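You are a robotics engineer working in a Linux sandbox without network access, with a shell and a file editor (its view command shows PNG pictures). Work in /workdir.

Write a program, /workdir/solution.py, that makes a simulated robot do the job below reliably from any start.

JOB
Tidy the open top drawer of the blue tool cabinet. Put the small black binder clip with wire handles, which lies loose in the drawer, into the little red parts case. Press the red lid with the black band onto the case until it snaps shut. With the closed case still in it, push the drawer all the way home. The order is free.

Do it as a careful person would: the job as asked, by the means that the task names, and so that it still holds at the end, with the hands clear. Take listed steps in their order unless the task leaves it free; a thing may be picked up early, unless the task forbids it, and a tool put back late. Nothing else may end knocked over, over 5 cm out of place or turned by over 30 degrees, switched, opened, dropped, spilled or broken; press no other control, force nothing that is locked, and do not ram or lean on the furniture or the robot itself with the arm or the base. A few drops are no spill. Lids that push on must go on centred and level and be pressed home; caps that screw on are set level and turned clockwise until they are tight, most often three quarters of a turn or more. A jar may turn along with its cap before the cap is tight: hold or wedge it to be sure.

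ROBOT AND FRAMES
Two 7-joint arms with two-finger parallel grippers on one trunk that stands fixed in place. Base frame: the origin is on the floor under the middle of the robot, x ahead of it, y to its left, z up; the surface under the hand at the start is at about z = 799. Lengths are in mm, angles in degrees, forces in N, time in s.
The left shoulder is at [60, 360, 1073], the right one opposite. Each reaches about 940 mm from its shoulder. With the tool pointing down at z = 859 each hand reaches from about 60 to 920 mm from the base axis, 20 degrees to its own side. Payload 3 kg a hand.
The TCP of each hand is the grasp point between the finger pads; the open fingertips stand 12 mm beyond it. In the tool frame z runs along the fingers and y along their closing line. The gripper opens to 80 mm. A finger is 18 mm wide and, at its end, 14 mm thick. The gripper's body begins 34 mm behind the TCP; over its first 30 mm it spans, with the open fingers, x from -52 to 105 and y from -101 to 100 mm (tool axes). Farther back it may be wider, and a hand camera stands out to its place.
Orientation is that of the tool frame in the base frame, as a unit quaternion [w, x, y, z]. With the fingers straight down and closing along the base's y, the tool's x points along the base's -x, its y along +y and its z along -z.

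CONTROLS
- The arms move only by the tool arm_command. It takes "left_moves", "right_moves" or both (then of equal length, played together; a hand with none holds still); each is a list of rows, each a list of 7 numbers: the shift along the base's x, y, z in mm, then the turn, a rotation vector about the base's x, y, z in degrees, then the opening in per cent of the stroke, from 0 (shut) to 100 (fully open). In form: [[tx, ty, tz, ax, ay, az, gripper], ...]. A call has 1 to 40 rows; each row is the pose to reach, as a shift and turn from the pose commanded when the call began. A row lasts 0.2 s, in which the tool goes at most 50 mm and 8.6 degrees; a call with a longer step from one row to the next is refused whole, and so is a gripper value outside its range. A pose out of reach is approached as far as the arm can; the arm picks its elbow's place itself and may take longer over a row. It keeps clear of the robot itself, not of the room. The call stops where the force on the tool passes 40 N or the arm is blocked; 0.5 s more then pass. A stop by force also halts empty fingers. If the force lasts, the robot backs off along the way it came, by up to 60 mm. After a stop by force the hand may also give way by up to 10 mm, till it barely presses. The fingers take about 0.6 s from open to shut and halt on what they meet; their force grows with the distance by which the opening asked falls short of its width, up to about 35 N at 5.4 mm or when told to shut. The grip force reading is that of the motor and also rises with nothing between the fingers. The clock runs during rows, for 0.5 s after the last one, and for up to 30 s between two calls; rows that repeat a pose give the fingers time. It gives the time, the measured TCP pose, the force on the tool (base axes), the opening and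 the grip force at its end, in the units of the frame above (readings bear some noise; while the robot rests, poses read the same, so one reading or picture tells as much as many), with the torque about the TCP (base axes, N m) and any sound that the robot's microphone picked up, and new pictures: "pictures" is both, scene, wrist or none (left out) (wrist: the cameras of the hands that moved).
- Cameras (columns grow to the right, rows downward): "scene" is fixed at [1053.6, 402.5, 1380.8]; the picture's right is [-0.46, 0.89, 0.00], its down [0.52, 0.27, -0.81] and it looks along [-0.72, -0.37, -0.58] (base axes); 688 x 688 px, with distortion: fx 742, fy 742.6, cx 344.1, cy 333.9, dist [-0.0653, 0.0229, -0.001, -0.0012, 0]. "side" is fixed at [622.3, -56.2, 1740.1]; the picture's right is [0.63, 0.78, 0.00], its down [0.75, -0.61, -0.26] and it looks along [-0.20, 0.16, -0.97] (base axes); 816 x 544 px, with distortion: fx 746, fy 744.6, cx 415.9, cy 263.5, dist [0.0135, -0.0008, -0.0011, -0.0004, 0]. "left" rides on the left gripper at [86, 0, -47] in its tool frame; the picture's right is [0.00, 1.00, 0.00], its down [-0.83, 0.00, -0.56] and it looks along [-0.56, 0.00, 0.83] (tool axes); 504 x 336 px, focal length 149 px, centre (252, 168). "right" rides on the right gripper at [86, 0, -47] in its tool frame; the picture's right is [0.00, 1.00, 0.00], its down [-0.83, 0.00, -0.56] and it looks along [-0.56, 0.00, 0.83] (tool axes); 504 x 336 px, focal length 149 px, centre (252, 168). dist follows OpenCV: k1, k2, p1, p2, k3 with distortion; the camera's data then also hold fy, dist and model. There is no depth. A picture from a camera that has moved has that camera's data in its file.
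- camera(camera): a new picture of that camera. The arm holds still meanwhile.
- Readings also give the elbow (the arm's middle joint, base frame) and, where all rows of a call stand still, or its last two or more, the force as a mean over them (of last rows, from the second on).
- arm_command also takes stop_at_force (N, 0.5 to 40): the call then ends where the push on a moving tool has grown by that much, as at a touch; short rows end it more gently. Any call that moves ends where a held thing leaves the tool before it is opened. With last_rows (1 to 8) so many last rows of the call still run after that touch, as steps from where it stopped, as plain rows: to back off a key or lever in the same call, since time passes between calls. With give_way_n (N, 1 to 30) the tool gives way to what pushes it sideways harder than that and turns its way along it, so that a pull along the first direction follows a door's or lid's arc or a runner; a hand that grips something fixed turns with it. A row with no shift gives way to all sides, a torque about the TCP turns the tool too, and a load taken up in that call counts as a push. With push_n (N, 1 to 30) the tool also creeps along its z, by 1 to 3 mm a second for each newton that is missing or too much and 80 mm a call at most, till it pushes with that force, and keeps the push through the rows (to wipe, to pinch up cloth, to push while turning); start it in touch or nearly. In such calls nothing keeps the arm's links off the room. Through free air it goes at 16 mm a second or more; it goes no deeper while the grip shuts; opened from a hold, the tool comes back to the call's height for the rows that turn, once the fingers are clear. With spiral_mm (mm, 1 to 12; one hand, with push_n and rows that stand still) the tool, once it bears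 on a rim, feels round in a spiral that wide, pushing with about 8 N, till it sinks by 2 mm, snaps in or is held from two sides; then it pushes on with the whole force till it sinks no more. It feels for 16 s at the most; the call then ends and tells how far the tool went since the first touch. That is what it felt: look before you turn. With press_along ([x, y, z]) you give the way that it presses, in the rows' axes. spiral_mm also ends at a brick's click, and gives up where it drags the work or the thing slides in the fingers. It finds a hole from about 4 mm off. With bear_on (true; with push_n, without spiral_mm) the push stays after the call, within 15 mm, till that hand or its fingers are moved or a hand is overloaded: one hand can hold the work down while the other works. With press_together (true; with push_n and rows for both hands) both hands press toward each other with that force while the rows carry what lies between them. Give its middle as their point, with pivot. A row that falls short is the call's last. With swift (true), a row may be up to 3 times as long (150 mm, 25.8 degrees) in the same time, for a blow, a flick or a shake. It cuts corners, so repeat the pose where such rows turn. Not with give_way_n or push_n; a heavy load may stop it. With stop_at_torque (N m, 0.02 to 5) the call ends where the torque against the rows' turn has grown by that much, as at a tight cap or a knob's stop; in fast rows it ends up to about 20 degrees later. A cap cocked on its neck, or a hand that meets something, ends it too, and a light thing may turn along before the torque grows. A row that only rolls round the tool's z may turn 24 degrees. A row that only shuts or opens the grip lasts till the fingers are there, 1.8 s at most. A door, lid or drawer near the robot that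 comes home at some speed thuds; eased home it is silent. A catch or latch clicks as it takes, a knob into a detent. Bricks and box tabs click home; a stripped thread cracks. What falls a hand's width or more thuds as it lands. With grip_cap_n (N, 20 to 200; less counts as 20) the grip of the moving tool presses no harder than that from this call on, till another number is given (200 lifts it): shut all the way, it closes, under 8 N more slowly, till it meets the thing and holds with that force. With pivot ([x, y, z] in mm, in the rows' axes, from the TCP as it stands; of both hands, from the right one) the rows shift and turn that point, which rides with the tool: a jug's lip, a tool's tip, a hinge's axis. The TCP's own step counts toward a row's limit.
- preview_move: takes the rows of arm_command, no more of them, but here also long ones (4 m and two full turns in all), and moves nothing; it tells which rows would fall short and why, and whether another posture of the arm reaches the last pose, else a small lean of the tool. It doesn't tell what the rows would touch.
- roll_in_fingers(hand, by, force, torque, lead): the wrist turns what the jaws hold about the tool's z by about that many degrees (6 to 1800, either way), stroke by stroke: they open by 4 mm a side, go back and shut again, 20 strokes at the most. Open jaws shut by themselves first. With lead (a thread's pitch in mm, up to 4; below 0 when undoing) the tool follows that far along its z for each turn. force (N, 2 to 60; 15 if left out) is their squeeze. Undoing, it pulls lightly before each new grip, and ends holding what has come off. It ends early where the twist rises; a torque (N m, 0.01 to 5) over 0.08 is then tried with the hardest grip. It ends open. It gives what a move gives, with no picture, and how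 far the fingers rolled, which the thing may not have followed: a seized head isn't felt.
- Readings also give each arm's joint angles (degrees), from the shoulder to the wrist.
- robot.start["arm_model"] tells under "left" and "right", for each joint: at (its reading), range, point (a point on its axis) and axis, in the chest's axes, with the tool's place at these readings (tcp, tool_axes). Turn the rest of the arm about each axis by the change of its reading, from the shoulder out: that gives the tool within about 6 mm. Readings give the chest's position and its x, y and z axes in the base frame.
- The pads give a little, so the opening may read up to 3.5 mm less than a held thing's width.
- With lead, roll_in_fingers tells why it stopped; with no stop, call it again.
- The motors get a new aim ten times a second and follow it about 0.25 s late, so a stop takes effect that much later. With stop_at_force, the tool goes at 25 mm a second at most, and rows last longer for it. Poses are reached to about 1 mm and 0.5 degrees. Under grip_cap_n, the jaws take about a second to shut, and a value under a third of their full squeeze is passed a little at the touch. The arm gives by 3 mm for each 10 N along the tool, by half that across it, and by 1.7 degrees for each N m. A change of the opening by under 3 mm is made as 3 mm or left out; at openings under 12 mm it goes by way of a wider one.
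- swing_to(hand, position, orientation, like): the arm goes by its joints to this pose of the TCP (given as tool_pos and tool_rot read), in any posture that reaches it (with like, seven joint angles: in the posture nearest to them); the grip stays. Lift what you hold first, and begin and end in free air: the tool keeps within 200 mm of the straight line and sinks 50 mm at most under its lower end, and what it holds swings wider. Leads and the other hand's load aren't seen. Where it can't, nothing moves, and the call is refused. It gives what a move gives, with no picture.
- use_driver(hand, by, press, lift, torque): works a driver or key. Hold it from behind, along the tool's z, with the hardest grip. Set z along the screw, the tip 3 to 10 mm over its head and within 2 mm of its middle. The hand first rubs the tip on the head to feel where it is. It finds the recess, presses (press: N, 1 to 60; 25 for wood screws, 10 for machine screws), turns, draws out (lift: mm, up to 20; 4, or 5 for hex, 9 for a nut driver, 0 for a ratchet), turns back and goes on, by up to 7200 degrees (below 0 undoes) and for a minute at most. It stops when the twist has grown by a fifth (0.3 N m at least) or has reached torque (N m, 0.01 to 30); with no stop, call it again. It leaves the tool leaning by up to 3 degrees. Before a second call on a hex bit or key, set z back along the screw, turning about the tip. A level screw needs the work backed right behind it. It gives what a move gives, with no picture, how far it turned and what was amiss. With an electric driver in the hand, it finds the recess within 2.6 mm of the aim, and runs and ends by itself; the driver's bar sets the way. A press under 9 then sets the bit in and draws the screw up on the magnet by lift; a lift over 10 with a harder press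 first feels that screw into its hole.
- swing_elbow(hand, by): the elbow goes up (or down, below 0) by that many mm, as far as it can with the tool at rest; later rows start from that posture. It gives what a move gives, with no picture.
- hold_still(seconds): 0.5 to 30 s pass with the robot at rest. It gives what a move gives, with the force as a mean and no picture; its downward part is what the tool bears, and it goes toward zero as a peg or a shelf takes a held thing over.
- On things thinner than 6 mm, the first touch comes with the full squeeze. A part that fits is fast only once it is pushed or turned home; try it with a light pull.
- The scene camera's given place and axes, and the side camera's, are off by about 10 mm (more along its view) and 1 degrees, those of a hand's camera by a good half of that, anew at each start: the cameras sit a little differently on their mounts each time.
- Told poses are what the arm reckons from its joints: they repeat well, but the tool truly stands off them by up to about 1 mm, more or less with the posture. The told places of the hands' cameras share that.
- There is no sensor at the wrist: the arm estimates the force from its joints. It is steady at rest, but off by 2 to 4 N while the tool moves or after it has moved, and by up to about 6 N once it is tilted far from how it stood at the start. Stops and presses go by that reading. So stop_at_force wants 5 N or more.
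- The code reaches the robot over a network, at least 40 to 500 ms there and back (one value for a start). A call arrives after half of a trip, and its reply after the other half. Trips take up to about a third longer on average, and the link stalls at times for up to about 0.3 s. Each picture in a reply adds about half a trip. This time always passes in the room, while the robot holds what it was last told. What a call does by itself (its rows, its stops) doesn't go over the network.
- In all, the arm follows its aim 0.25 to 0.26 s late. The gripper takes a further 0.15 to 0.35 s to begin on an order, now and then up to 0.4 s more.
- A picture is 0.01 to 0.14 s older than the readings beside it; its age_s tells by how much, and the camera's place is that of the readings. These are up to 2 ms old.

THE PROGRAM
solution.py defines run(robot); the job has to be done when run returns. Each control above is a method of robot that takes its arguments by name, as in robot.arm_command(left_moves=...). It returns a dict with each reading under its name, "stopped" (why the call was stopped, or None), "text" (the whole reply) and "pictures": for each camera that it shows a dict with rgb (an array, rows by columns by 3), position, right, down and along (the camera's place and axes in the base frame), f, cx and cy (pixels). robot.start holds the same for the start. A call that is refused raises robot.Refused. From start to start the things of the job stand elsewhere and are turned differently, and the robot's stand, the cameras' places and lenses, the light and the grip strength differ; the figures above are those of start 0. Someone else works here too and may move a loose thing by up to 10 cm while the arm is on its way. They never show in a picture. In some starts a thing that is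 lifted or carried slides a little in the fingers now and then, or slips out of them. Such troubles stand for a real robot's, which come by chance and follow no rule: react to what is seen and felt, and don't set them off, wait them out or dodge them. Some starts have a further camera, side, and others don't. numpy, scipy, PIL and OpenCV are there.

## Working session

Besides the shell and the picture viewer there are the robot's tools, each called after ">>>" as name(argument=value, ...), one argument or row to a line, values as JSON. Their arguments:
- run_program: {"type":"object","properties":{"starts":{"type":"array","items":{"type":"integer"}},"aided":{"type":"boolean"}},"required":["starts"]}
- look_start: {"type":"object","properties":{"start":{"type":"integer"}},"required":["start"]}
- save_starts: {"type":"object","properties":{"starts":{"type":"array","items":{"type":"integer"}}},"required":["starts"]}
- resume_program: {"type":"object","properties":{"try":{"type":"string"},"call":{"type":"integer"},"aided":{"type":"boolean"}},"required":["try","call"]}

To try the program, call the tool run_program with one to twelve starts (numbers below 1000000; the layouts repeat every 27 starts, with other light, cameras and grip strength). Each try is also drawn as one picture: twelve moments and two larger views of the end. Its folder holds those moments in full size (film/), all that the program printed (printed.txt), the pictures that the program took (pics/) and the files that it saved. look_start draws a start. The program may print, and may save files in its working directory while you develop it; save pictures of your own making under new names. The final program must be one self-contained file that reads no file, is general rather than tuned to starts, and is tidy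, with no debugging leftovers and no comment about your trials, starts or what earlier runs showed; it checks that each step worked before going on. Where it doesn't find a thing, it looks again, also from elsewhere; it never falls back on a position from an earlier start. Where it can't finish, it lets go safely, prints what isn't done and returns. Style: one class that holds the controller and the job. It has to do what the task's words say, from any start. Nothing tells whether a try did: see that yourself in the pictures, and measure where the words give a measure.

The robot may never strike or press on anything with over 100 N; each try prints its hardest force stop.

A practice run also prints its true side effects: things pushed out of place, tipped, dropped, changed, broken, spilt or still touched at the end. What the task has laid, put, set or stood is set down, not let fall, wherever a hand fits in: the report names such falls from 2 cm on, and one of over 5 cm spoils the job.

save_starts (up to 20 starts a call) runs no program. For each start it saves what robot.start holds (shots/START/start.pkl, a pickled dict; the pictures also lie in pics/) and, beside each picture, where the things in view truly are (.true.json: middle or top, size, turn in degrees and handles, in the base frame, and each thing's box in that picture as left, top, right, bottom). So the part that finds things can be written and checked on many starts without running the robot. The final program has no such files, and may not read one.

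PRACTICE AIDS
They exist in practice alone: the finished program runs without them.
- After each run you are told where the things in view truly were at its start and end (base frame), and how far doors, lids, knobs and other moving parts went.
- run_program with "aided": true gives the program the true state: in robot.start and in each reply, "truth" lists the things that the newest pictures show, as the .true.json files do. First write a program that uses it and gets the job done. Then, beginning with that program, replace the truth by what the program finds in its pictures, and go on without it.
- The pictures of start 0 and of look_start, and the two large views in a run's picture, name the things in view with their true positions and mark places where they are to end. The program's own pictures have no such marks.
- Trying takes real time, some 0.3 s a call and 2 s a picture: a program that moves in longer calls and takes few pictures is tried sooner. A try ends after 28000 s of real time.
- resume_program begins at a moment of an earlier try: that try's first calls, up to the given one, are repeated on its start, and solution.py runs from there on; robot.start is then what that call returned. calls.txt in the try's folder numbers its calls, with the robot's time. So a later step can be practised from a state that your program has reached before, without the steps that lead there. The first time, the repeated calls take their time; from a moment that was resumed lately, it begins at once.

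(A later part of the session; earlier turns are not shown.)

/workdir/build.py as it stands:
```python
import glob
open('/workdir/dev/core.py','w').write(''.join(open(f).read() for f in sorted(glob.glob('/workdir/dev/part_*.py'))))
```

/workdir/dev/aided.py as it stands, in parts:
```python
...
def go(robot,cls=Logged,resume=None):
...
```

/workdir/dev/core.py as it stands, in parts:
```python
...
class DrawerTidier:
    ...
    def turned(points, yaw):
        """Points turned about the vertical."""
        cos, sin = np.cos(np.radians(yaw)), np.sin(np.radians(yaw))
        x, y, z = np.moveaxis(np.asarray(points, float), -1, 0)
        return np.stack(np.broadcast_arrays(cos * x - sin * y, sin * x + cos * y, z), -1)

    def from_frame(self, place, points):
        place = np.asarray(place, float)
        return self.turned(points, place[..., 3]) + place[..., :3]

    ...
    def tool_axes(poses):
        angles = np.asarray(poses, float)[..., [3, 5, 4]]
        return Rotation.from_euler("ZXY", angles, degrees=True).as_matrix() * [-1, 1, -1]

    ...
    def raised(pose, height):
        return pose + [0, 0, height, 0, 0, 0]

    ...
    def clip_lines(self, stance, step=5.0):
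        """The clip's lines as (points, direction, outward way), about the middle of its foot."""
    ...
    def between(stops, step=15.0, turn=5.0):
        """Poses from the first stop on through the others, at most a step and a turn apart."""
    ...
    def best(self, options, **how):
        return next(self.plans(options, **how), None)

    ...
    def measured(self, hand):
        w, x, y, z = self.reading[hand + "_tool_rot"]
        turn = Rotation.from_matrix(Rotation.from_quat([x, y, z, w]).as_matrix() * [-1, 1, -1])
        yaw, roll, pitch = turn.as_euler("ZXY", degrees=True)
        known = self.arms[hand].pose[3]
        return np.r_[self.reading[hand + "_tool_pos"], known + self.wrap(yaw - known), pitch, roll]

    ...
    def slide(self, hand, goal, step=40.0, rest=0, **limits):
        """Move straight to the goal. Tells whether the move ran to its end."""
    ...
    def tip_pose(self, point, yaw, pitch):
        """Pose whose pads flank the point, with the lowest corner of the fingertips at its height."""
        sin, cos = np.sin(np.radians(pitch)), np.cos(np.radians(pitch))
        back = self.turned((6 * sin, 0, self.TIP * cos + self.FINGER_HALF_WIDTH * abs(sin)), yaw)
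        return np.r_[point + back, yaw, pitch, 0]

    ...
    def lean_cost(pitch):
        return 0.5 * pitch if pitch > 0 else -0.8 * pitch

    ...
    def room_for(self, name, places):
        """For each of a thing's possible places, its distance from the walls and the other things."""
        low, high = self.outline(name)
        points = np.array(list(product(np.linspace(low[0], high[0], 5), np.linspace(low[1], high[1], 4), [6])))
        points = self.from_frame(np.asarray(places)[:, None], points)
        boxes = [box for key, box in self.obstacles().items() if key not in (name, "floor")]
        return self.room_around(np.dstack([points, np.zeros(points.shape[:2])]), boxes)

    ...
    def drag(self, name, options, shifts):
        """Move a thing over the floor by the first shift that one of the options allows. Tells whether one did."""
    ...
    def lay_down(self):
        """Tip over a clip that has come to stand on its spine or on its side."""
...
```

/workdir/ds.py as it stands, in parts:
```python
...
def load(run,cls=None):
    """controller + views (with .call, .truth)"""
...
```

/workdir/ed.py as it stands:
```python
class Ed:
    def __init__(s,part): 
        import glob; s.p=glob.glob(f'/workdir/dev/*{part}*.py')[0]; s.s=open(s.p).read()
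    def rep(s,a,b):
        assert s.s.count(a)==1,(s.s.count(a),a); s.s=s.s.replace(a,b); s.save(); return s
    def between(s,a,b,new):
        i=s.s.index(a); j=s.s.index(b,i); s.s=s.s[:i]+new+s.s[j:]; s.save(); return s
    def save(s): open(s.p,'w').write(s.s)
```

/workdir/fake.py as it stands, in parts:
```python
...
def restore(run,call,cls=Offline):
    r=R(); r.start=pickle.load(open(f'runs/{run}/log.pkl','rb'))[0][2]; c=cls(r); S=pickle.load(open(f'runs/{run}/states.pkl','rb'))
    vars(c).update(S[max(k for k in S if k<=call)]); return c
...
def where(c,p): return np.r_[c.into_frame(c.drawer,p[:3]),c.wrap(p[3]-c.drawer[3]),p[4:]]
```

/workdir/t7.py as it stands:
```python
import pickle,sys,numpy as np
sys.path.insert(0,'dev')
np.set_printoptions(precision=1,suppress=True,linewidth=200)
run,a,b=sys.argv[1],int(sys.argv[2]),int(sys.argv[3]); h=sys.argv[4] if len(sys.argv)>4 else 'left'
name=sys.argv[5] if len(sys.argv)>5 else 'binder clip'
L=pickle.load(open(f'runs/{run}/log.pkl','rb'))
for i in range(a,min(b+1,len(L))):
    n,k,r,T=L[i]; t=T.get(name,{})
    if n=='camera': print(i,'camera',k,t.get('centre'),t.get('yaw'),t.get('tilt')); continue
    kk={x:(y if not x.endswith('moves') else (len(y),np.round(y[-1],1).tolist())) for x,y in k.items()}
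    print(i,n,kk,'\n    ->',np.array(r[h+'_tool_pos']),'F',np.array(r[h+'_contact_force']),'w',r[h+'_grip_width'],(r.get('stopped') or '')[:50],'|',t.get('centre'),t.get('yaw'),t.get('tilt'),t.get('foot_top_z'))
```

>>> run_program(
  starts=[39,44,59,61,46,28,27,29,30,31,33,35],
  aided=true,
)

```text
start 39: the program ran to its end; ended at 251 s after 121 calls; force stops 0; side effects: none; picture: runs/025_start39/film.png
truly, at the start (base frame, mm): binder clip middle [558.0, 136.0, 807.0], turned -43.0 degrees; red fuse case middle [654.0, 45.0, 819.0], turned -15.0 degrees; top tool cabinet drawer middle [566.0, 70.0, 841.0], slid to 330.0 (shut 0.0, open 375.0); lab oven heat dial middle [593.0, -183.0, 1032.0], turned to -0.0 degrees (shut 0.0, open 270.0); fuse case lid middle [481.0, -57.0, 806.0], turned 45.0 degrees; lab oven door middle [716.0, -85.0, 1315.0], turned to 0.0 degrees (shut 0.0, open 110.0)
truly, at the end (base frame, mm): red fuse case middle [896.0, -197.0, 819.0], turned -16.0 degrees; top tool cabinet drawer middle [800.0, -163.0, 841.0], slid to 0.0 (shut 0.0, open 375.0); lab oven heat dial middle [593.0, -183.0, 1032.0], turned to -0.0 degrees (shut 0.0, open 270.0); second tool cabinet drawer middle [800.0, -163.0, 694.0], slid to 0.0 (shut 0.0, open 375.0); fuse case lid middle [896.0, -197.0, 846.0], turned 164.0 degrees; lab oven door middle [716.0, -85.0, 1315.0], turned to 0.0 degrees (shut 0.0, open 110.0); third tool cabinet drawer middle [800.0, -163.0, 547.0], slid to 0.0 (shut 0.0, open 375.0)
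truly, parts that move: top tool cabinet drawer slides from 0 (shut) to 375 (open) mm: 330 at the start, -0 to 330 on the way, 0 at the end; lab oven heat dial turns from 0 (shut) to 270 (open) degrees: -0 at the start, -0 to -0 on the way, -0 at the end; lab oven door turns from 0 (shut) to 110 (open) degrees: 0 at the start, 0 to 0 on the way, 0 at the end; second tool cabinet drawer slides from 0 (shut) to 375 (open) mm: 0 at the start, 0 to 0 on the way, 0 at the end; third tool cabinet drawer slides from 0 (shut) to 375 (open) mm: 0 at the start, 0 to 0 on the way, 0 at the end
The job is done. | setbacks 0 leant 0 cpu 35 s

start 44: the program ran to its end; ended at 304 s after 137 calls; force stops 0; side effects: none; picture: runs/025_start44/film.png
truly, at the start (base frame, mm): binder clip middle [566.0, 32.0, 807.0], turned 157.0 degrees; red fuse case middle [688.0, -101.0, 819.0], turned 28.0 degrees; top tool cabinet drawer middle [602.0, 35.0, 841.0], slid to 330.0 (shut 0.0, open 375.0); lab oven heat dial middle [629.0, -219.0, 1032.0], turned to -0.0 degrees (shut 0.0, open 270.0); lab oven door middle [752.0, -120.0, 1315.0], turned to 0.0 degrees (shut 0.0, open 110.0); fuse case lid middle [516.0, -92.0, 806.0], turned 45.0 degrees
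truly, at the end (base frame, mm): red fuse case middle [919.0, -333.0, 819.0], turned 18.0 degrees; top tool cabinet drawer middle [835.0, -199.0, 841.0], slid to 0.0 (shut 0.0, open 375.0); lab oven heat dial middle [629.0, -219.0, 1032.0], turned to -0.0 degrees (shut 0.0, open 270.0); second tool cabinet drawer middle [835.0, -199.0, 694.0], slid to 0.0 (shut 0.0, open 375.0); fuse case lid middle [919.0, -333.0, 846.0], turned 19.0 degrees; lab oven door middle [752.0, -120.0, 1315.0], turned to 0.0 degrees (shut 0.0, open 110.0); third tool cabinet drawer middle [835.0, -199.0, 547.0], slid to 0.0 (shut 0.0, open 375.0)
truly, parts that move: top tool cabinet drawer slides from 0 (shut) to 375 (open) mm: 330 at the start, 0 to 371.3 on the way, 0 at the end; lab oven heat dial turns from 0 (shut) to 270 (open) degrees: -0 at the start, -0 to -0 on the way, -0 at the end; lab oven door turns from 0 (shut) to 110 (open) degrees: 0 at the start, 0 to 0 on the way, 0 at the end; second tool cabinet drawer slides from 0 (shut) to 375 (open) mm: 0 at the start, 0 to 0 on the way, 0 at the end; third tool cabinet drawer slides from 0 (shut) to 375 (open) mm: 0 at the start, 0 to 0 on the way, 0 at the end
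The job is done. | setbacks 0 leant 0 cpu 40 s

start 59: the program ran to its end; ended at 377 s after 172 calls; force stops 0; side effects: none; picture: runs/025_start59/film.png
truly, at the start (base frame, mm): binder clip middle [437.0, 177.0, 807.0], turned -160.0 degrees; red fuse case middle [643.0, -163.0, 819.0], turned -108.0 degrees; top tool cabinet drawer middle [501.0, 50.0, 841.0], slid to 330.0 (shut 0.0, open 375.0); lab oven door middle [716.0, 47.0, 1315.0], turned to 0.0 degrees (shut 0.0, open 110.0); lab oven heat dial middle [699.0, -110.0, 1032.0], turned to 0.0 degrees (shut 0.0, open 270.0); fuse case lid middle [530.0, -100.0, 806.0], turned 90.0 degrees
truly, at the end (base frame, mm): binder clip middle [978.0, -148.0, 811.0], turned -20.0 degrees; red fuse case middle [971.0, -161.0, 819.0], turned -109.0 degrees; top tool cabinet drawer middle [831.0, 50.0, 841.0], slid to -0.0 (shut 0.0, open 375.0); lab oven heat dial middle [699.0, -110.0, 1032.0], turned to 0.0 degrees (shut 0.0, open 270.0); second tool cabinet drawer middle [831.0, 50.0, 694.0], slid to 0.0 (shut 0.0, open 375.0); lab oven door middle [716.0, 47.0, 1315.0], turned to 0.0 degrees (shut 0.0, open 110.0); fuse case lid middle [971.0, -161.0, 846.0], turned -109.0 degrees; third tool cabinet drawer middle [831.0, 50.0, 547.0], slid to 0.0 (shut 0.0, open 375.0)
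truly, parts that move: top tool cabinet drawer slides from 0 (shut) to 375 (open) mm: 330 at the start, -0 to 370.6 on the way, -0 at the end; lab oven door turns from 0 (shut) to 110 (open) degrees: 0 at the start, 0 to 0 on the way, 0 at the end; lab oven heat dial turns from 0 (shut) to 270 (open) degrees: 0 at the start, 0 to 0 on the way, 0 at the end; second tool cabinet drawer slides from 0 (shut) to 375 (open) mm: 0 at the start, 0 to 0 on the way, 0 at the end; third tool cabinet drawer slides from 0 (shut) to 375 (open) mm: 0 at the start, 0 to 0 on the way, 0 at the end
The job is done. | setbacks 2 leant 0 cpu 48 s

start 61: the program ran to its end; ended at 208 s after 76 calls; force stops 0; side effects: none; picture: runs/025_start61/film.png
truly, at the start (base frame, mm): binder clip middle [368.0, 100.0, 807.0], turned 89.0 degrees; red fuse case middle [544.0, 211.0, 819.0], turned 105.0 degrees; top tool cabinet drawer middle [602.0, -35.0, 841.0], slid to 330.0 (shut 0.0, open 375.0); lab oven door middle [756.0, 115.0, 1315.0], turned to 0.0 degrees (shut 0.0, open 110.0); lab oven heat dial middle [855.0, -8.0, 1032.0], turned to -0.0 degrees (shut 0.0, open 270.0); fuse case lid middle [728.0, -120.0, 806.0], turned 135.0 degrees
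truly, at the end (base frame, mm): binder clip middle [387.0, 85.0, 824.0], turned 86.0 degrees; red fuse case middle [529.0, 195.0, 819.0], turned 105.0 degrees; top tool cabinet drawer middle [586.0, -50.0, 841.0], slid to 352.2 (shut 0.0, open 375.0)
truly, parts that move: top tool cabinet drawer slides from 0 (shut) to 375 (open) mm: 330 at the start, 330 to 369.4 on the way, 352.2 at the end; lab oven door turns from 0 (shut) to 110 (open) degrees: 0 at the start, 0 to 0 on the way, 0 at the end; lab oven heat dial turns from 0 (shut) to 270 (open) degrees: -0 at the start, -0 to -0 on the way, -0 at the end; second tool cabinet drawer slides from 0 (shut) to 375 (open) mm: 0 at the start, 0 to 0 on the way, 0 at the end; third tool cabinet drawer slides from 0 (shut) to 375 (open) mm: 0 at the start, 0 to 0 on the way, 0 at the end
Not done: putting the clip into the case, snapping the lid shut, leaving the shut case in its place, pushing the drawer home | setbacks 5 leant 0 cpu 42 s

start 46: the program ran to its end; ended at 278 s after 115 calls; force stops 0; side effects: none; picture: runs/025_start46/film.png
truly, at the start (base frame, mm): binder clip middle [472.0, 9.0, 807.0], turned 131.0 degrees; red fuse case middle [697.0, -8.0, 819.0], turned 122.0 degrees; top tool cabinet drawer middle [566.0, -1.0, 841.0], slid to 330.0 (shut 0.0, open 375.0); lab oven heat dial middle [593.0, -254.0, 1032.0], turned to -0.0 degrees (shut 0.0, open 270.0); lab oven door middle [716.0, -155.0, 1315.0], turned to 0.0 degrees (shut 0.0, open 110.0); fuse case lid middle [481.0, -127.0, 806.0], turned 45.0 degrees
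truly, at the end (base frame, mm): red fuse case middle [935.0, -240.0, 819.0], turned 122.0 degrees; top tool cabinet drawer middle [800.0, -234.0, 841.0], slid to 0.0 (shut 0.0, open 375.0); lab oven heat dial middle [593.0, -254.0, 1032.0], turned to -0.0 degrees (shut 0.0, open 270.0); second tool cabinet drawer middle [800.0, -234.0, 694.0], slid to 0.0 (shut 0.0, open 375.0); fuse case lid middle [935.0, -240.0, 846.0], turned 122.0 degrees; lab oven door middle [716.0, -155.0, 1315.0], turned to 0.0 degrees (shut 0.0, open 110.0); third tool cabinet drawer middle [800.0, -234.0, 547.0], slid to 0.0 (shut 0.0, open 375.0)
truly, parts that move: top tool cabinet drawer slides from 0 (shut) to 375 (open) mm: 330 at the start, 0 to 330 on the way, 0 at the end; lab oven heat dial turns from 0 (shut) to 270 (open) degrees: -0 at the start, -0 to -0 on the way, -0 at the end; lab oven door turns from 0 (shut) to 110 (open) degrees: 0 at the start, 0 to 0 on the way, 0 at the end; second tool cabinet drawer slides from 0 (shut) to 375 (open) mm: 0 at the start, 0 to 0 on the way, 0 at the end; third tool cabinet drawer slides from 0 (shut) to 375 (open) mm: 0 at the start, 0 to 0 on the way, 0 at the end
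The job is done. | setbacks 0 leant 0 cpu 35 s

start 28: the program ran to its end; ended at 343 s after 177 calls; force stops 0; side effects: none; picture: runs/025_start28/film.png
truly, at the start (base frame, mm): binder clip middle [626.0, 161.0, 807.0], turned 132.0 degrees; red fuse case middle [537.0, -120.0, 819.0], turned -138.0 degrees; top tool cabinet drawer middle [531.0, 35.0, 841.0], slid to 330.0 (shut 0.0, open 375.0); lab oven heat dial middle [558.0, -218.0, 1032.0], turned to 0.0 degrees (shut 0.0, open 270.0); lab oven door middle [681.0, -120.0, 1315.0], turned to 0.0 degrees (shut 0.0, open 110.0); fuse case lid middle [445.0, -92.0, 806.0], turned 45.0 degrees
truly, at the end (base frame, mm): red fuse case middle [754.0, -345.0, 819.0], turned -138.0 degrees; top tool cabinet drawer middle [764.0, -199.0, 841.0], slid to 0.0 (shut 0.0, open 375.0); lab oven heat dial middle [558.0, -218.0, 1032.0], turned to 0.0 degrees (shut 0.0, open 270.0); second tool cabinet drawer middle [764.0, -199.0, 694.0], slid to 0.0 (shut 0.0, open 375.0); fuse case lid middle [754.0, -345.0, 846.0], turned 42.0 degrees; lab oven door middle [681.0, -120.0, 1315.0], turned to 0.0 degrees (shut 0.0, open 110.0); third tool cabinet drawer middle [764.0, -199.0, 547.0], slid to 0.0 (shut 0.0, open 375.0)
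truly, parts that move: top tool cabinet drawer slides from 0 (shut) to 375 (open) mm: 330 at the start, -0 to 330 on the way, 0 at the end; lab oven heat dial turns from 0 (shut) to 270 (open) degrees: 0 at the start, 0 to 0 on the way, 0 at the end; lab oven door turns from 0 (shut) to 110 (open) degrees: 0 at the start, 0 to 0 on the way, 0 at the end; second tool cabinet drawer slides from 0 (shut) to 375 (open) mm: 0 at the start, 0 to 0 on the way, 0 at the end; third tool cabinet drawer slides from 0 (shut) to 375 (open) mm: 0 at the start, 0 to 0 on the way, 0 at the end
The job is done. | setbacks 1 leant 0 cpu 56 s

start 27: the program ran to its end; ended at 260 s after 126 calls; force stops 0; side effects: none; picture: runs/025_start27/film.png
truly, at the start (base frame, mm): binder clip middle [525.0, 198.0, 807.0], turned -166.0 degrees; red fuse case middle [736.0, 119.0, 819.0], turned -171.0 degrees; top tool cabinet drawer middle [531.0, 105.0, 841.0], slid to 330.0 (shut 0.0, open 375.0); lab oven heat dial middle [558.0, -148.0, 1032.0], turned to -0.0 degrees (shut 0.0, open 270.0); lab oven door middle [681.0, -49.0, 1315.0], turned to 0.0 degrees (shut 0.0, open 110.0); fuse case lid middle [445.0, -21.0, 806.0], turned 45.0 degrees
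truly, at the end (base frame, mm): red fuse case middle [969.0, -115.0, 819.0], turned -170.0 degrees; top tool cabinet drawer middle [764.0, -128.0, 841.0], slid to 0.0 (shut 0.0, open 375.0); lab oven heat dial middle [558.0, -148.0, 1032.0], turned to -0.0 degrees (shut 0.0, open 270.0); second tool cabinet drawer middle [764.0, -128.0, 694.0], slid to 0.0 (shut 0.0, open 375.0); fuse case lid middle [969.0, -115.0, 846.0], turned 10.0 degrees; lab oven door middle [681.0, -49.0, 1315.0], turned to 0.0 degrees (shut 0.0, open 110.0); third tool cabinet drawer middle [764.0, -128.0, 547.0], slid to 0.0 (shut 0.0, open 375.0)
truly, parts that move: top tool cabinet drawer slides from 0 (shut) to 375 (open) mm: 330 at the start, 0 to 368.9 on the way, 0 at the end; lab oven heat dial turns from 0 (shut) to 270 (open) degrees: -0 at the start, -0 to -0 on the way, -0 at the end; lab oven door turns from 0 (shut) to 110 (open) degrees: 0 at the start, 0 to 0 on the way, 0 at the end; second tool cabinet drawer slides from 0 (shut) to 375 (open) mm: 0 at the start, 0 to 0 on the way, 0 at the end; third tool cabinet drawer slides from 0 (shut) to 375 (open) mm: 0 at the start, 0 to 0 on the way, 0 at the end
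The job is done. | setbacks 0 leant 0 cpu 36 s

start 29: the program ran to its end; ended at 240 s after 115 calls; force stops 0; side effects: none; picture: runs/025_start29/film.png
truly, at the start (base frame, mm): binder clip middle [448.0, -38.0, 807.0], turned -40.0 degrees; red fuse case middle [605.0, 55.0, 819.0], turned 124.0 degrees; top tool cabinet drawer middle [451.0, -100.0, 841.0], slid to 330.0 (shut 0.0, open 375.0); lab oven heat dial middle [649.0, -260.0, 1032.0], turned to -0.0 degrees (shut 0.0, open 270.0); fuse case lid middle [480.0, -250.0, 806.0], turned 90.0 degrees; lab oven door middle [666.0, -103.0, 1315.0], turned to 0.0 degrees (shut 0.0, open 110.0)
truly, at the end (base frame, mm): binder clip middle [931.0, 58.0, 811.0], turned 34.0 degrees; red fuse case middle [934.0, 56.0, 819.0], turned 124.0 degrees; top tool cabinet drawer middle [781.0, -100.0, 841.0], slid to 0.0 (shut 0.0, open 375.0); second tool cabinet drawer middle [781.0, -100.0, 694.0], slid to 0.0 (shut 0.0, open 375.0); fuse case lid middle [934.0, 56.0, 846.0], turned -56.0 degrees; lab oven door middle [666.0, -103.0, 1315.0], turned to 0.0 degrees (shut 0.0, open 110.0); third tool cabinet drawer middle [781.0, -100.0, 547.0], slid to 0.0 (shut 0.0, open 375.0)
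truly, parts that move: top tool cabinet drawer slides from 0 (shut) to 375 (open) mm: 330 at the start, -0 to 368.4 on the way, 0 at the end; lab oven heat dial turns from 0 (shut) to 270 (open) degrees: -0 at the start, -0 to -0 on the way, -0 at the end; lab oven door turns from 0 (shut) to 110 (open) degrees: 0 at the start, 0 to 0 on the way, 0 at the end; second tool cabinet drawer slides from 0 (shut) to 375 (open) mm: 0 at the start, 0 to 0 on the way, 0 at the end; third tool cabinet drawer slides from 0 (shut) to 375 (open) mm: 0 at the start, 0 to 0 on the way, 0 at the end
The job is done. | setbacks 1 leant 0 cpu 26 s

start 30: the program ran to its end; ended at 248 s after 122 calls; force stops 0; side effects: none; picture: runs/025_start30/film.png
truly, at the start (base frame, mm): binder clip middle [451.0, 55.0, 807.0], turned -51.0 degrees; red fuse case middle [529.0, 86.0, 819.0], turned 90.0 degrees; top tool cabinet drawer middle [501.0, 50.0, 841.0], slid to 330.0 (shut 0.0, open 375.0); lab oven heat dial middle [699.0, -110.0, 1032.0], turned to -0.0 degrees (shut 0.0, open 270.0); lab oven door middle [716.0, 47.0, 1315.0], turned to 0.0 degrees (shut 0.0, open 110.0); fuse case lid middle [530.0, -100.0, 806.0], turned 90.0 degrees
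truly, at the end (base frame, mm): binder clip middle [869.0, 96.0, 811.0], turned -1.0 degrees; red fuse case middle [870.0, 86.0, 819.0], turned 90.0 degrees; top tool cabinet drawer middle [831.0, 50.0, 841.0], slid to 0.0 (shut 0.0, open 375.0); lab oven heat dial middle [699.0, -110.0, 1032.0], turned to -0.0 degrees (shut 0.0, open 270.0); fuse case lid middle [870.0, 86.0, 846.0], turned 90.0 degrees; second tool cabinet drawer middle [831.0, 50.0, 694.0], slid to 0.0 (shut 0.0, open 375.0); lab oven door middle [716.0, 47.0, 1315.0], turned to 0.0 degrees (shut 0.0, open 110.0); third tool cabinet drawer middle [831.0, 50.0, 547.0], slid to 0.0 (shut 0.0, open 375.0)
truly, parts that move: top tool cabinet drawer slides from 0 (shut) to 375 (open) mm: 330 at the start, 0 to 330 on the way, 0 at the end; lab oven heat dial turns from 0 (shut) to 270 (open) degrees: -0 at the start, -0 to -0 on the way, -0 at the end; lab oven door turns from 0 (shut) to 110 (open) degrees: 0 at the start, 0 to 0 on the way, 0 at the end; third tool cabinet drawer slides from 0 (shut) to 375 (open) mm: 0 at the start, 0 to 0 on the way, 0 at the end; second tool cabinet drawer slides from 0 (shut) to 375 (open) mm: 0 at the start, 0 to 0 on the way, 0 at the end
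The job is done. | setbacks 0 leant 0 cpu 33 s

start 31: the program ran to its end; ended at 261 s after 128 calls; force stops 0; side effects: none; picture: runs/025_start31/film.png
truly, at the start (base frame, mm): binder clip middle [367.0, 166.0, 807.0], turned 21.0 degrees; red fuse case middle [536.0, -74.0, 819.0], turned -10.0 degrees; top tool cabinet drawer middle [401.0, 50.0, 841.0], slid to 330.0 (shut 0.0, open 375.0); lab oven heat dial middle [599.0, -110.0, 1032.0], turned to -0.0 degrees (shut 0.0, open 270.0); lab oven door middle [616.0, 47.0, 1315.0], turned to 0.0 degrees (shut 0.0, open 110.0); fuse case lid middle [430.0, -100.0, 806.0], turned 90.0 degrees
truly, at the end (base frame, mm): red fuse case middle [871.0, -75.0, 819.0], turned -10.0 degrees; top tool cabinet drawer middle [731.0, 50.0, 841.0], slid to -0.0 (shut 0.0, open 375.0); lab oven heat dial middle [599.0, -110.0, 1032.0], turned to -0.0 degrees (shut 0.0, open 270.0); second tool cabinet drawer middle [731.0, 50.0, 694.0], slid to 0.0 (shut 0.0, open 375.0); fuse case lid middle [871.0, -75.0, 846.0], turned -9.0 degrees; lab oven door middle [616.0, 47.0, 1315.0], turned to 0.0 degrees (shut 0.0, open 110.0); third tool cabinet drawer middle [731.0, 50.0, 547.0], slid to 0.0 (shut 0.0, open 375.0)
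truly, parts that move: top tool cabinet drawer slides from 0 (shut) to 375 (open) mm: 330 at the start, 0 to 370.4 on the way, -0 at the end; lab oven heat dial turns from 0 (shut) to 270 (open) degrees: -0 at the start, -0 to -0 on the way, -0 at the end; lab oven door turns from 0 (shut) to 110 (open) degrees: 0 at the start, 0 to 0 on the way, 0 at the end; second tool cabinet drawer slides from 0 (shut) to 375 (open) mm: 0 at the start, 0 to 0 on the way, 0 at the end; third tool cabinet drawer slides from 0 (shut) to 375 (open) mm: 0 at the start, 0 to 0 on the way, 0 at the end
The job is done. | setbacks 0 leant 0 cpu 38 s

start 33: the program ran to its end; ended at 189 s after 91 calls; force stops 0; side effects: none; picture: runs/025_start33/film.png
truly, at the start (base frame, mm): binder clip middle [593.0, 95.0, 807.0], turned -133.0 degrees; red fuse case middle [471.0, 88.0, 819.0], turned 35.0 degrees; top tool cabinet drawer middle [531.0, 36.0, 841.0], slid to 330.0 (shut 0.0, open 375.0); lab oven door middle [686.0, 186.0, 1315.0], turned to 0.0 degrees (shut 0.0, open 110.0); lab oven heat dial middle [784.0, 63.0, 1032.0], turned to -0.0 degrees (shut 0.0, open 270.0); fuse case lid middle [658.0, -49.0, 806.0], turned 135.0 degrees
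truly, at the end (base frame, mm): red fuse case middle [712.0, 329.0, 819.0], turned 34.0 degrees; top tool cabinet drawer middle [764.0, 269.0, 841.0], slid to -0.0 (shut 0.0, open 375.0); lab oven heat dial middle [784.0, 63.0, 1032.0], turned to -0.0 degrees (shut 0.0, open 270.0); fuse case lid middle [712.0, 329.0, 846.0], turned 34.0 degrees; second tool cabinet drawer middle [764.0, 269.0, 694.0], slid to 0.0 (shut 0.0, open 375.0); lab oven door middle [686.0, 186.0, 1315.0], turned to 0.0 degrees (shut 0.0, open 110.0); third tool cabinet drawer middle [764.0, 269.0, 547.0], slid to 0.0 (shut 0.0, open 375.0)
truly, parts that move: top tool cabinet drawer slides from 0 (shut) to 375 (open) mm: 330 at the start, -0 to 330 on the way, -0 at the end; lab oven door turns from 0 (shut) to 110 (open) degrees: 0 at the start, 0 to 0 on the way, 0 at the end; lab oven heat dial turns from 0 (shut) to 270 (open) degrees: -0 at the start, -0 to -0 on the way, -0 at the end; second tool cabinet drawer slides from 0 (shut) to 375 (open) mm: 0 at the start, 0 to 0 on the way, 0 at the end; third tool cabinet drawer slides from 0 (shut) to 375 (open) mm: 0 at the start, 0 to 0 on the way, 0 at the end
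The job is done. | setbacks 0 leant 0 cpu 24 s

start 35: the program ran to its end; ended at 263 s after 141 calls; force stops 0; side effects: none; picture: runs/025_start35/film.png
truly, at the start (base frame, mm): binder clip middle [657.0, 65.0, 807.0], turned 111.0 degrees; red fuse case middle [548.0, 142.0, 819.0], turned -147.0 degrees; top tool cabinet drawer middle [551.0, -100.0, 841.0], slid to 330.0 (shut 0.0, open 375.0); lab oven heat dial middle [749.0, -260.0, 1032.0], turned to -0.0 degrees (shut 0.0, open 270.0); lab oven door middle [766.0, -103.0, 1315.0], turned to 0.0 degrees (shut 0.0, open 110.0); fuse case lid middle [580.0, -250.0, 806.0], turned 90.0 degrees
truly, at the end (base frame, mm): red fuse case middle [893.0, 119.0, 819.0], turned -138.0 degrees; top tool cabinet drawer middle [881.0, -100.0, 841.0], slid to 0.0 (shut 0.0, open 375.0); lab oven heat dial middle [749.0, -260.0, 1032.0], turned to -0.0 degrees (shut 0.0, open 270.0); second tool cabinet drawer middle [881.0, -100.0, 694.0], slid to 0.0 (shut 0.0, open 375.0); fuse case lid middle [893.0, 119.0, 846.0], turned -139.0 degrees; lab oven door middle [766.0, -103.0, 1315.0], turned to 0.0 degrees (shut 0.0, open 110.0); third tool cabinet drawer middle [881.0, -100.0, 547.0], slid to 0.0 (shut 0.0, open 375.0)
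truly, parts that move: top tool cabinet drawer slides from 0 (shut) to 375 (open) mm: 330 at the start, 0 to 330 on the way, 0 at the end; lab oven heat dial turns from 0 (shut) to 270 (open) degrees: -0 at the start, -0 to -0 on the way, -0 at the end; lab oven door turns from 0 (shut) to 110 (open) degrees: 0 at the start, 0 to 0 on the way, 0 at the end; second tool cabinet drawer slides from 0 (shut) to 375 (open) mm: 0 at the start, 0 to 0 on the way, 0 at the end; third tool cabinet drawer slides from 0 (shut) to 375 (open) mm: 0 at the start, 0 to 0 on the way, 0 at the end
The job is done. | setbacks 1 leant 0 cpu 36 s
```

```bash
cd /workdir && cut -c1-170 runs/025_start61/log.txt; python3 t7.py 025_start61 56 76 | cut -c1-220; grep -h Setback runs/025_start{59,28,29,35}/log.txt
```

```text
[0 t=0] drawer [ 527.9 -109.8    0.    45.1] 315
[26 t=64] found lid [ 130.6 -148.2   90. ]  0.86 err [0 1 0] z799 tilt 0
[31 t=81] found case [234.1 214.3  60.3]  1.00 err [1 0 0] z799 tilt 0
[39 t=108] found clip [ 31.8 259.5  46. ] lying 0.56 err [ 2 -1  2] z799 tilt 0
[39 t=108] surveyed [ 530.8 -106.5    0.    45. ] 310 13 home [234.5 214.2 799.   60.5]
[47 t=124] OPEN WIDER True 350 369.4
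[47 t=124] drag clip [ 31.8 259.5  46. ] left [  38.   192.2  829.6 -180.   -24.     0. ] open 80.0 by [ 99.6 -83.6   0. ]
[49 t=133]   conf clip ['0.56', '0.43'] err [ 1 -1  2] z799 tilt 0
[51 t=135]   conf clip ['0.43', '0.32'] err [ 1 -1  2] z799 tilt 0
[59 t=152] DRAWER SLID 17.6
[61 t=152] NOT FOUND clip  lying ['0.32', '0.12'] 
[74 t=189] found clip [ 55.3 238.   44. ] standing 0.29 0.45 0.22 err [-1  0  3] z797 tilt 97
Setback: no hand can get at the clip
Setback: no hand can get at the clip
Setback: no hand can get at the clip
Setback: no hand can get at the clip
Setback: no hand can get at the clip
Not done: putting the clip into the case, snapping the lid shut, leaving the shut case in its place, pushing the drawer home
56 arm_command {'left_moves': (3, [14.4, 1.3, 0.0, 0.0, 0.0, 0.0, 100.0]), 'push_n': 7, 'press_along': [0, 0, -1]} 
    -> [523.1  38.9 813.6] F [-4.5 -2.   7.3] w 79.9  | [387.0, 85.0, 824.0] 86.0 97 [797.0, 851.0]
57 arm_command {'left_moves': (1, [0.0, 0.0, 10.0, 0.0, 0.0, 0.0, 100.0])} 
    -> [523.7  39.9 820.4] F [-0.9 -0.4 -0.9] w 79.9  | [387.0, 85.0, 824.0] 86.0 97 [797.0, 851.0]
58 arm_command {'left_moves': (4, [0.0, 0.0, 55.0, 0.0, 0.0, 0.0, 100.0])} 
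    -> [522.8  39.5 876.2] F [-1.  -1.8 -0.3] w 79.9  | [387.0, 85.0, 824.0] 86.0 97 [797.0, 851.0]
59 camera {'camera': 'scene'} [387.0, 85.0, 824.0] 86.0 97
60 camera {'camera': 'left'} [387.0, 85.0, 824.0] 86.0 97
61 camera {'camera': 'side'} [387.0, 85.0, 824.0] 86.0 97
62 arm_command {'left_moves': (24, [15.1, 42.1, 119.6, 44.8, 31.4, 151.7, 100.0])} 
    -> [538.5  81.6 995.8] F [-0.7 -0.5  0.1] w 79.9  | [387.0, 85.0, 824.0] 86.0 97 [797.0, 851.0]
63 arm_command {'left_moves': (3, [1.9, 5.3, 15.0, -2.8, 4.0, 20.0, 100.0])} 
    -> [ 540.4   87.2 1010.8] F [-1.  -1.1 -1. ] w 79.9  | [387.0, 85.0, 824.0] 86.0 97 [797.0, 851.0]
64 camera {'camera': 'left'} [387.0, 85.0, 824.0] 86.0 97
65 arm_command {'left_moves': (3, [0.0, 0.0, 0.0, 14.1, -14.1, 0.0, 100.0])} 
    -> [ 540.5   87.7 1010.5] F [ 0.   0.3 -0.6] w 79.9  | [387.0, 85.0, 824.0] 86.0 97 [797.0, 851.0]
66 arm_command {'left_moves': (24, [-163.0, -4.7, -70.8, -12.4, -15.9, -165.0, 100.0])} 
    -> [377.1  81.7 940. ] F [ 0.3 -1.8 -1.4] w 79.9  | [387.0, 85.0, 824.0] 86.0 97 [797.0, 851.0]
67 arm_command {'left_moves': (2, [-13.6, -0.4, -5.9, -0.9, 0.7, -13.8, 100.0])} 
    -> [363.7  81.6 934.2] F [-0.4 -0.6 -0.3] w 79.9  | [387.0, 85.0, 824.0] 86.0 97 [797.0, 851.0]
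68 camera {'camera': 'left'} [387.0, 85.0, 824.0] 86.0 97
69 arm_command {'left_moves': (20, [43.7, 8.7, 51.7, 0.0, -0.0, 140.0, 100.0])} 
    -> [407.1  90.5 985.7] F [-0.9  0.  -1.9] w 79.9  | [387.0, 85.0, 824.0] 86.0 97 [797.0, 851.0]
70 arm_command {'left_moves': (2, [0.0, 0.0, -43.5, 0.0, 0.0, 0.0, 100.0])} 
    -> [407.1  91.1 941.6] F [-0.5 -1.5 -0.7] w 79.9  | [387.0, 85.0, 824.0] 86.0 97 [797.0, 851.0]
71 camera {'camera': 'left'} [387.0, 85.0, 824.0] 86.0 97
72 arm_command {'left_moves': (24, [-6.9, -9.4, -15.4, 0.0, 0.0, -165.5, 100.0])} 
    -> [400.1  81.3 927.3] F [-1.  -1.2 -0.6] w 79.9  | [387.0, 85.0, 824.0] 86.0 97 [797.0, 851.0]
73 arm_command {'left_moves': (5, [-1.4, -2.0, -3.2, 0.0, -0.0, -34.5, 100.0])} 
    -> [399.   78.7 923.1] F [ 0.  -0.6  0.6] w 79.9  | [387.0, 85.0, 824.0] 86.0 97 [797.0, 851.0]
74 camera {'camera': 'left'} [387.0, 85.0, 824.0] 86.0 97
75 arm_command {'left_moves': (24, [-103.5, 368.3, 165.7, 15.9, -6.8, 163.2, 100.0])} 
    -> [ 295.4  447.9 1089.6] F [-0.4 -0.3 -1.3] w 79.9  | [387.0, 85.0, 824.0] 86.0 97 [797.0, 851.0]
76 arm_command {'left_moves': (6, [-25.9, 92.1, 41.4, 0.6, 3.0, 41.0, 100.0])} 
    -> [ 269.1  539.8 1130.4] F [ 0.7 -1.9 -0.5] w 79.9  | [387.0, 85.0, 824.0] 86.0 97 [797.0, 851.0]
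Setback: the clip is no longer where it was
Setback: something sticks out of the case
Setback: the right hand was stopped: stopped in row 4 (right hand): the held thing left the tool; the commanded pose is now the measured one
Setback: the right hand was stopped: stopped in row 10 (right hand): the held thing left the tool; the commanded pose is now the measured one
Setback: the clip is no longer where it was
```

View /workdir/runs/025_start61/film.png

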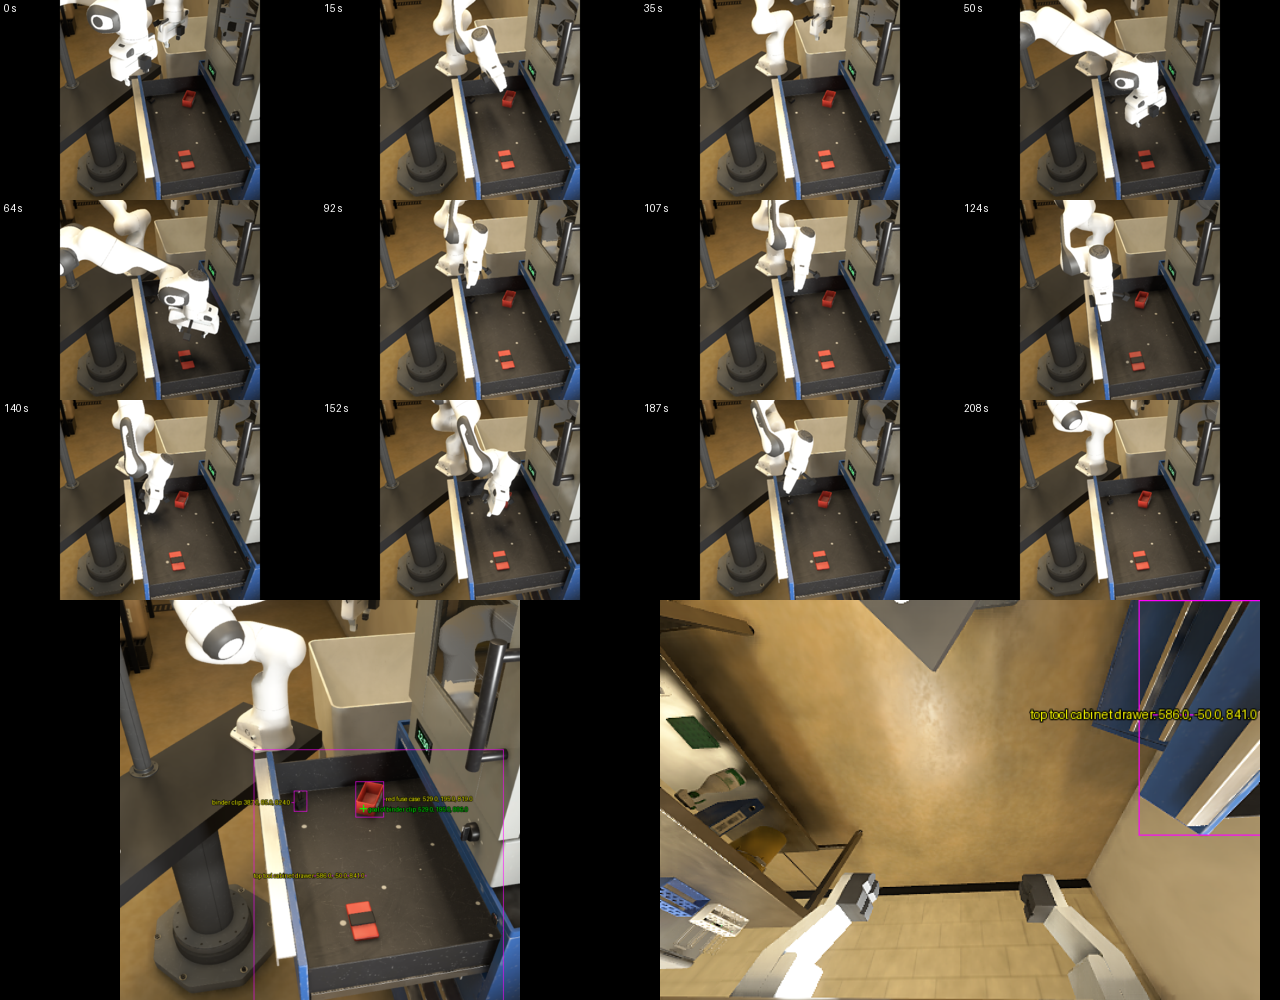

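```bash
cd /workdir && python3 - <<'E'
from ed import Ed
e=Ed('3_job')
e.between('''    def presses(self, name, place):''','''    def drag(self''','''    def fingertips(self, point, cost):
        """Options for bringing the shut fingertips, or one open finger's tip, down to a point."""
        options = []
        for yaw, pitch, side in product(range(0, 360, 15), self.LEANS, (0, -1, 1)):
            pose = np.r_[point, self.drawer[3] + yaw, pitch, 0]
            tip = (-self.FINGER_HALF_WIDTH * np.sign(pitch), side * (self.STROKE + self.FINGER_THICKNESS) / 2, self.TIP)
            pose[:3] -= self.tool_axes(pose) @ tip
            options.append(SimpleNamespace(pose=pose, opening=self.STROKE * abs(side), pinch=None,
                                           cost=cost + 0.6 * self.lean_cost(pitch) + 12 * abs(side)))
        return options

    def presses(self, name, place):
        """Options for setting a fingertip on top of a thing that lies flat."""
        if name == "clip":
            spots = [((0, 14, 6), 0), ((0, 1, 8), 8), ((0, -12, 11), 18)]
            spots += [((side * x, y, z), cost) for side in (-1, 1)
                      for x, y, z, cost in ((6, -14, 12, 30), (7, -1, 8, 30), (11, -4, 8, 70), (8, -21, 16, 70))]
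        else:
            top = self.size[name][2]
            spots = [((x, y, top), abs(x) + abs(y)) for x, y in ((0, 0), (0, -10), (0, 10), (-24, 0), (24, 0))]
        return [option for spot, cost in spots for option in self.fingertips(self.from_frame(place, spot), 30 + cost)]

    def wipe(self, hand, shift):
        """Bear lightly on what lies under the fingertip and draw it along, until the tip slips off to the floor."""
        arm, bearing = self.arms[hand], dict(push_n=6, press_along=[0, 0, -1])
        floor = self.tip_pose(np.array([0, 0, self.FLOOR]), 0, arm.pose[4])[2]
        self.slide(hand, arm.pose, rest=6, **bearing)
        for goal in self.between([arm.pose, arm.pose + shift], step=25):
            if self.measured(hand)[2] < floor + 2.5 or not self.slide(hand, goal, 5, **bearing):
                break
        self.slide(hand, self.raised(arm.pose, 10))
        arm.pose = self.measured(hand)

''')
e.between('''                bearing = dict(push_n=7''','''            else:
                self.slide(hand, self.raised(arm.pose, 0.7))''','''                self.wipe(hand, shift)
''')
e.between('''        height = 0.7 * self.size["clip"][2]''','''        plan = self.best(options, touch=("clip",), rise=45)''','''        height = self.size["clip"][2] - 11
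        thin, wide = (90, 0) if self.stance == "standing" else (0, 90)
        options = []
        for skew, flip, behind in product((0, -25, 25, -50, 50), (0, 180), (32, 22)):
            way = self.turned((1, 0, 0), place[3] + thin + skew + flip)
            room = self.room_for("clip", [place + np.r_[45 * way, 0]])[0]
            cost = abs(skew) + 2 * max(50 - room, 0) + 2 * (32 - behind)
            for option in self.fingertips(place[:3] - behind * way + [0, 0, height], cost):
                option.onward = [np.r_[(behind + 30) * way, 0, 0, 0]]
                options.append(option)
''')
e.rep('''        thin, wide = (90, 0) if self.stance == "standing" else (0, 90)
''','''        thin = 90 if self.stance == "standing" else 0
''')
E
python3 build.py; sed -n '/def lay_down/,/def tuck_in/p' dev/core.py; python3 - <<'E'
import sys; sys.path.insert(0,'/workdir')
from fake import *
c=restore('025_start61',74)
for st in c.STANCES:
    P=np.vstack([p for p,*_ in c.clip_lines(st,1)]); print(st,P.min(0),P.max(0), P[P[:,2]>P[:,2].max()-11].min(0),P[P[:,2]>P[:,2].max()-11].max(0))
class M(Offline):
    def close_in(s,name,plan): raise StopIteration(f'{plan.hand} {where(s,plan.pose)} {plan.opening} {s.turned(plan.onward[0][:3],-s.drawer[3])} cost {plan.cost}')
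c=restore('025_start61',74,M); t0=time.time()
try: c.lay_down()
except (StopIteration,RuntimeError) as e: print(e,time.time()-t0)
E
```

```text
    def lay_down(self):
        """Tip over a clip that has come to stand on its spine or on its side."""
        place = self.things["clip"]
        height = self.size["clip"][2] - 11
        thin = 90 if self.stance == "standing" else 0
        options = []
        for skew, flip, behind in product((0, -25, 25, -50, 50), (0, 180), (32, 22)):
            way = self.turned((1, 0, 0), place[3] + thin + skew + flip)
            room = self.room_for("clip", [place + np.r_[45 * way, 0]])[0]
            cost = abs(skew) + 2 * max(50 - room, 0) + 2 * (32 - behind)
            for option in self.fingertips(place[:3] - behind * way + [0, 0, height], cost):
                option.onward = [np.r_[(behind + 30) * way, 0, 0, 0]]
                options.append(option)
        plan = self.best(options, touch=("clip",), rise=45)
        if plan is None:
            self.draw_out("clip")
        else:
            self.stroke("clip", plan)

    def tuck_in(self):
lying [-16.3 -26.    0. ] [16.3 26.  16.5] [-16.3 -25.3   5.5] [16.3  6.3 16.5]
standing [-16.3  -7.6   0. ] [16.3  7.6 51.3] [-7.  -0.5 41.1] [ 7.   0.5 51.3]
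side [ -7.6 -25.6   0. ] [ 7.6 25.6 32.6] [ -7.6 -25.6  21.6] [ 7.6 21.2 32.6]
left [ 21.6 188.7 854.2   0.   30.    0. ] 80.0 [61.8  4.3  0. ] cost 85.7722971810399 5.586588144302368
```

```bash
cd /workdir && python3 - <<'E'
from ed import Ed
e=Ed('3_job')
e.rep('''        height = self.size["clip"][2] - 11
        thin = 90 if self.stance == "standing" else 0
''','''        aim, thin = ((0, 0, 40), 90) if self.stance == "standing" else ((0, -15, 22), 0)
''')
e.rep('self.fingertips(place[:3] - behind * way + [0, 0, height], cost)','self.fingertips(self.from_frame(place, aim) - behind * way, cost)')
E
python3 build.py; cat > res.sh <<'E'
#!/bin/bash
# res.sh RUN CALL : write a resuming stub
cat > /workdir/solution.py <<F
import sys; sys.path.insert(0,'/workdir/dev')
import aided
def run(robot): aided.go(robot,resume=('$1',$2))
F
cd /workdir/dev; python3 -c "
import pickle;print(list(pickle.load(open('../runs/$1/states.pkl','rb'))))"
E
chmod +x res.sh; ./res.sh 025_start61 74; cut -c1-150 runs/025_start59/log.txt | grep -v conf
```

```text
[0, 47, 58, 74]
[0 t=0] drawer [400.6  25.8   0.   -0.2] 308
[25 t=54] found lid [ 132.3 -133.7   90.2]  0.84 err [-1 -1  0] z799 tilt 0
[27 t=58] found case [ 245.8 -197.5   72.4]  0.99 err [ 0 -2  0] z799 tilt 0
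[39 t=97] found clip [  38.5  146.  -162. ] lying 0.35 err [-51   9  -1] z799 tilt 0
[39 t=97] surveyed [397.3  32.4   0.   -0.1] 313 11 home [ 246.7 -195.3  799.    72.2]
[47 t=112] OPEN WIDER True 350 370.2
[47 t=112] drag clip [  38.5  146.  -162. ] left [  39.5  132.7  819.6 -180.   -24.     0. ] open 0.0 by [ 99.6 -83.6   0. ]
[49 t=120] DOUBT clip ['0.35', '0.65'] err [-48   9  -1] z799 tilt 0
Setback: the clip is no longer where it was
[61 t=146] found clip [  85.9  136.7 -162. ] lying 0.57 err [ 0  0 -1] z799 tilt 0
[61 t=146] pinch0 clip [  85.9  136.7 -162. ] right [ 95.1 117.4 815.4 -52.   30.    0. ] open 40.0 by [  65.  -112.6    0. ]
[82 t=198] found clip [ 143.9   24.8 -142. ] lying 0.61 0.30 0.18 err [0 0 0] z799 tilt 0
[82 t=198] pick clip right [132.8  39.  814.  128.    0.    0. ] w 32
[101 t=237] in case True lying 0.48 0.32 0.19 [803.0, 820.0]
[101 t=237] pick lid right [ 132.3 -132.7  815.4   90.2   10.     0. ] w 52
[111 t=258]   seat [ 244.8 -195.1  856.4 -107.2    9.1    0. ] vs blind [0.8 0.4 1. ]
Setback: something sticks out of the case
[115 t=266] set down [ 129.8 -131.4  815.4   90.1   10.     0. ]
[126 t=284] found lid [ 131.4 -132.3   87.5]  0.82 err [ 0 -1  0] z799 tilt 0
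[126 t=284] TUCK IN
[133 t=302] DRAWER SLID -4.0
[136 t=307] in case True lying 0.47 0.20 0.26 [803.0, 820.0]
[136 t=307] pick lid right [ 131.5 -131.2  815.4   87.5   10.     0. ] w 52
[146 t=327]   seat [ 249.3 -195.4  860.6 -107.2   10.6    0. ] vs blind [0.9 0.2 5.2]
   [154] !! heard: snap
[155 t=343]   pressed True [-0.1 -0.   0.8]
[161 t=350] found lid [ 243.9 -194.    71.4]  0.82 err [-1 -1  0] z839 tilt 0
[161 t=350] shut
   [171] !! heard: click
The job is done.
```

>>> resume_program(
  try="025_start61",
  call=74,
  aided=true,
)

```text
start 61: the program ran to its end; ended at 546 s after 152 calls; force stops 0; side effects: none; picture: runs/026_start61/film.png
truly, at the start (base frame, mm): binder clip middle [368.0, 100.0, 807.0], turned 89.0 degrees; red fuse case middle [544.0, 211.0, 819.0], turned 105.0 degrees; top tool cabinet drawer middle [602.0, -35.0, 841.0], slid to 330.0 (shut 0.0, open 375.0); lab oven door middle [756.0, 115.0, 1315.0], turned to 0.0 degrees (shut 0.0, open 110.0); lab oven heat dial middle [855.0, -8.0, 1032.0], turned to -0.0 degrees (shut 0.0, open 270.0); fuse case lid middle [728.0, -120.0, 806.0], turned 135.0 degrees
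truly, at the end (base frame, mm): binder clip middle [780.0, 433.0, 805.0], turned 5.0 degrees; red fuse case middle [783.0, 448.0, 819.0], turned 105.0 degrees; top tool cabinet drawer middle [835.0, 199.0, 841.0], slid to 0.0 (shut 0.0, open 375.0); lab oven heat dial middle [855.0, -8.0, 1032.0], turned to -0.0 degrees (shut 0.0, open 270.0); second tool cabinet drawer middle [835.0, 199.0, 694.0], slid to 0.0 (shut 0.0, open 375.0); lab oven door middle [756.0, 115.0, 1315.0], turned to 0.0 degrees (shut 0.0, open 110.0); fuse case lid middle [783.0, 448.0, 846.0], turned -74.0 degrees; third tool cabinet drawer middle [835.0, 199.0, 547.0], slid to 0.0 (shut 0.0, open 375.0)
truly, parts that move: top tool cabinet drawer slides from 0 (shut) to 375 (open) mm: 330 at the start, 0 to 369.4 on the way, 0 at the end; lab oven door turns from 0 (shut) to 110 (open) degrees: 0 at the start, 0 to 0 on the way, 0 at the end; lab oven heat dial turns from 0 (shut) to 270 (open) degrees: -0 at the start, -0 to -0 on the way, -0 at the end; second tool cabinet drawer slides from 0 (shut) to 375 (open) mm: 0 at the start, 0 to 0 on the way, 0 at the end; third tool cabinet drawer slides from 0 (shut) to 375 (open) mm: 0 at the start, 0 to 0 on the way, 0 at the end
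The job is done. | setbacks 2 leant 0 cpu 54 s
```

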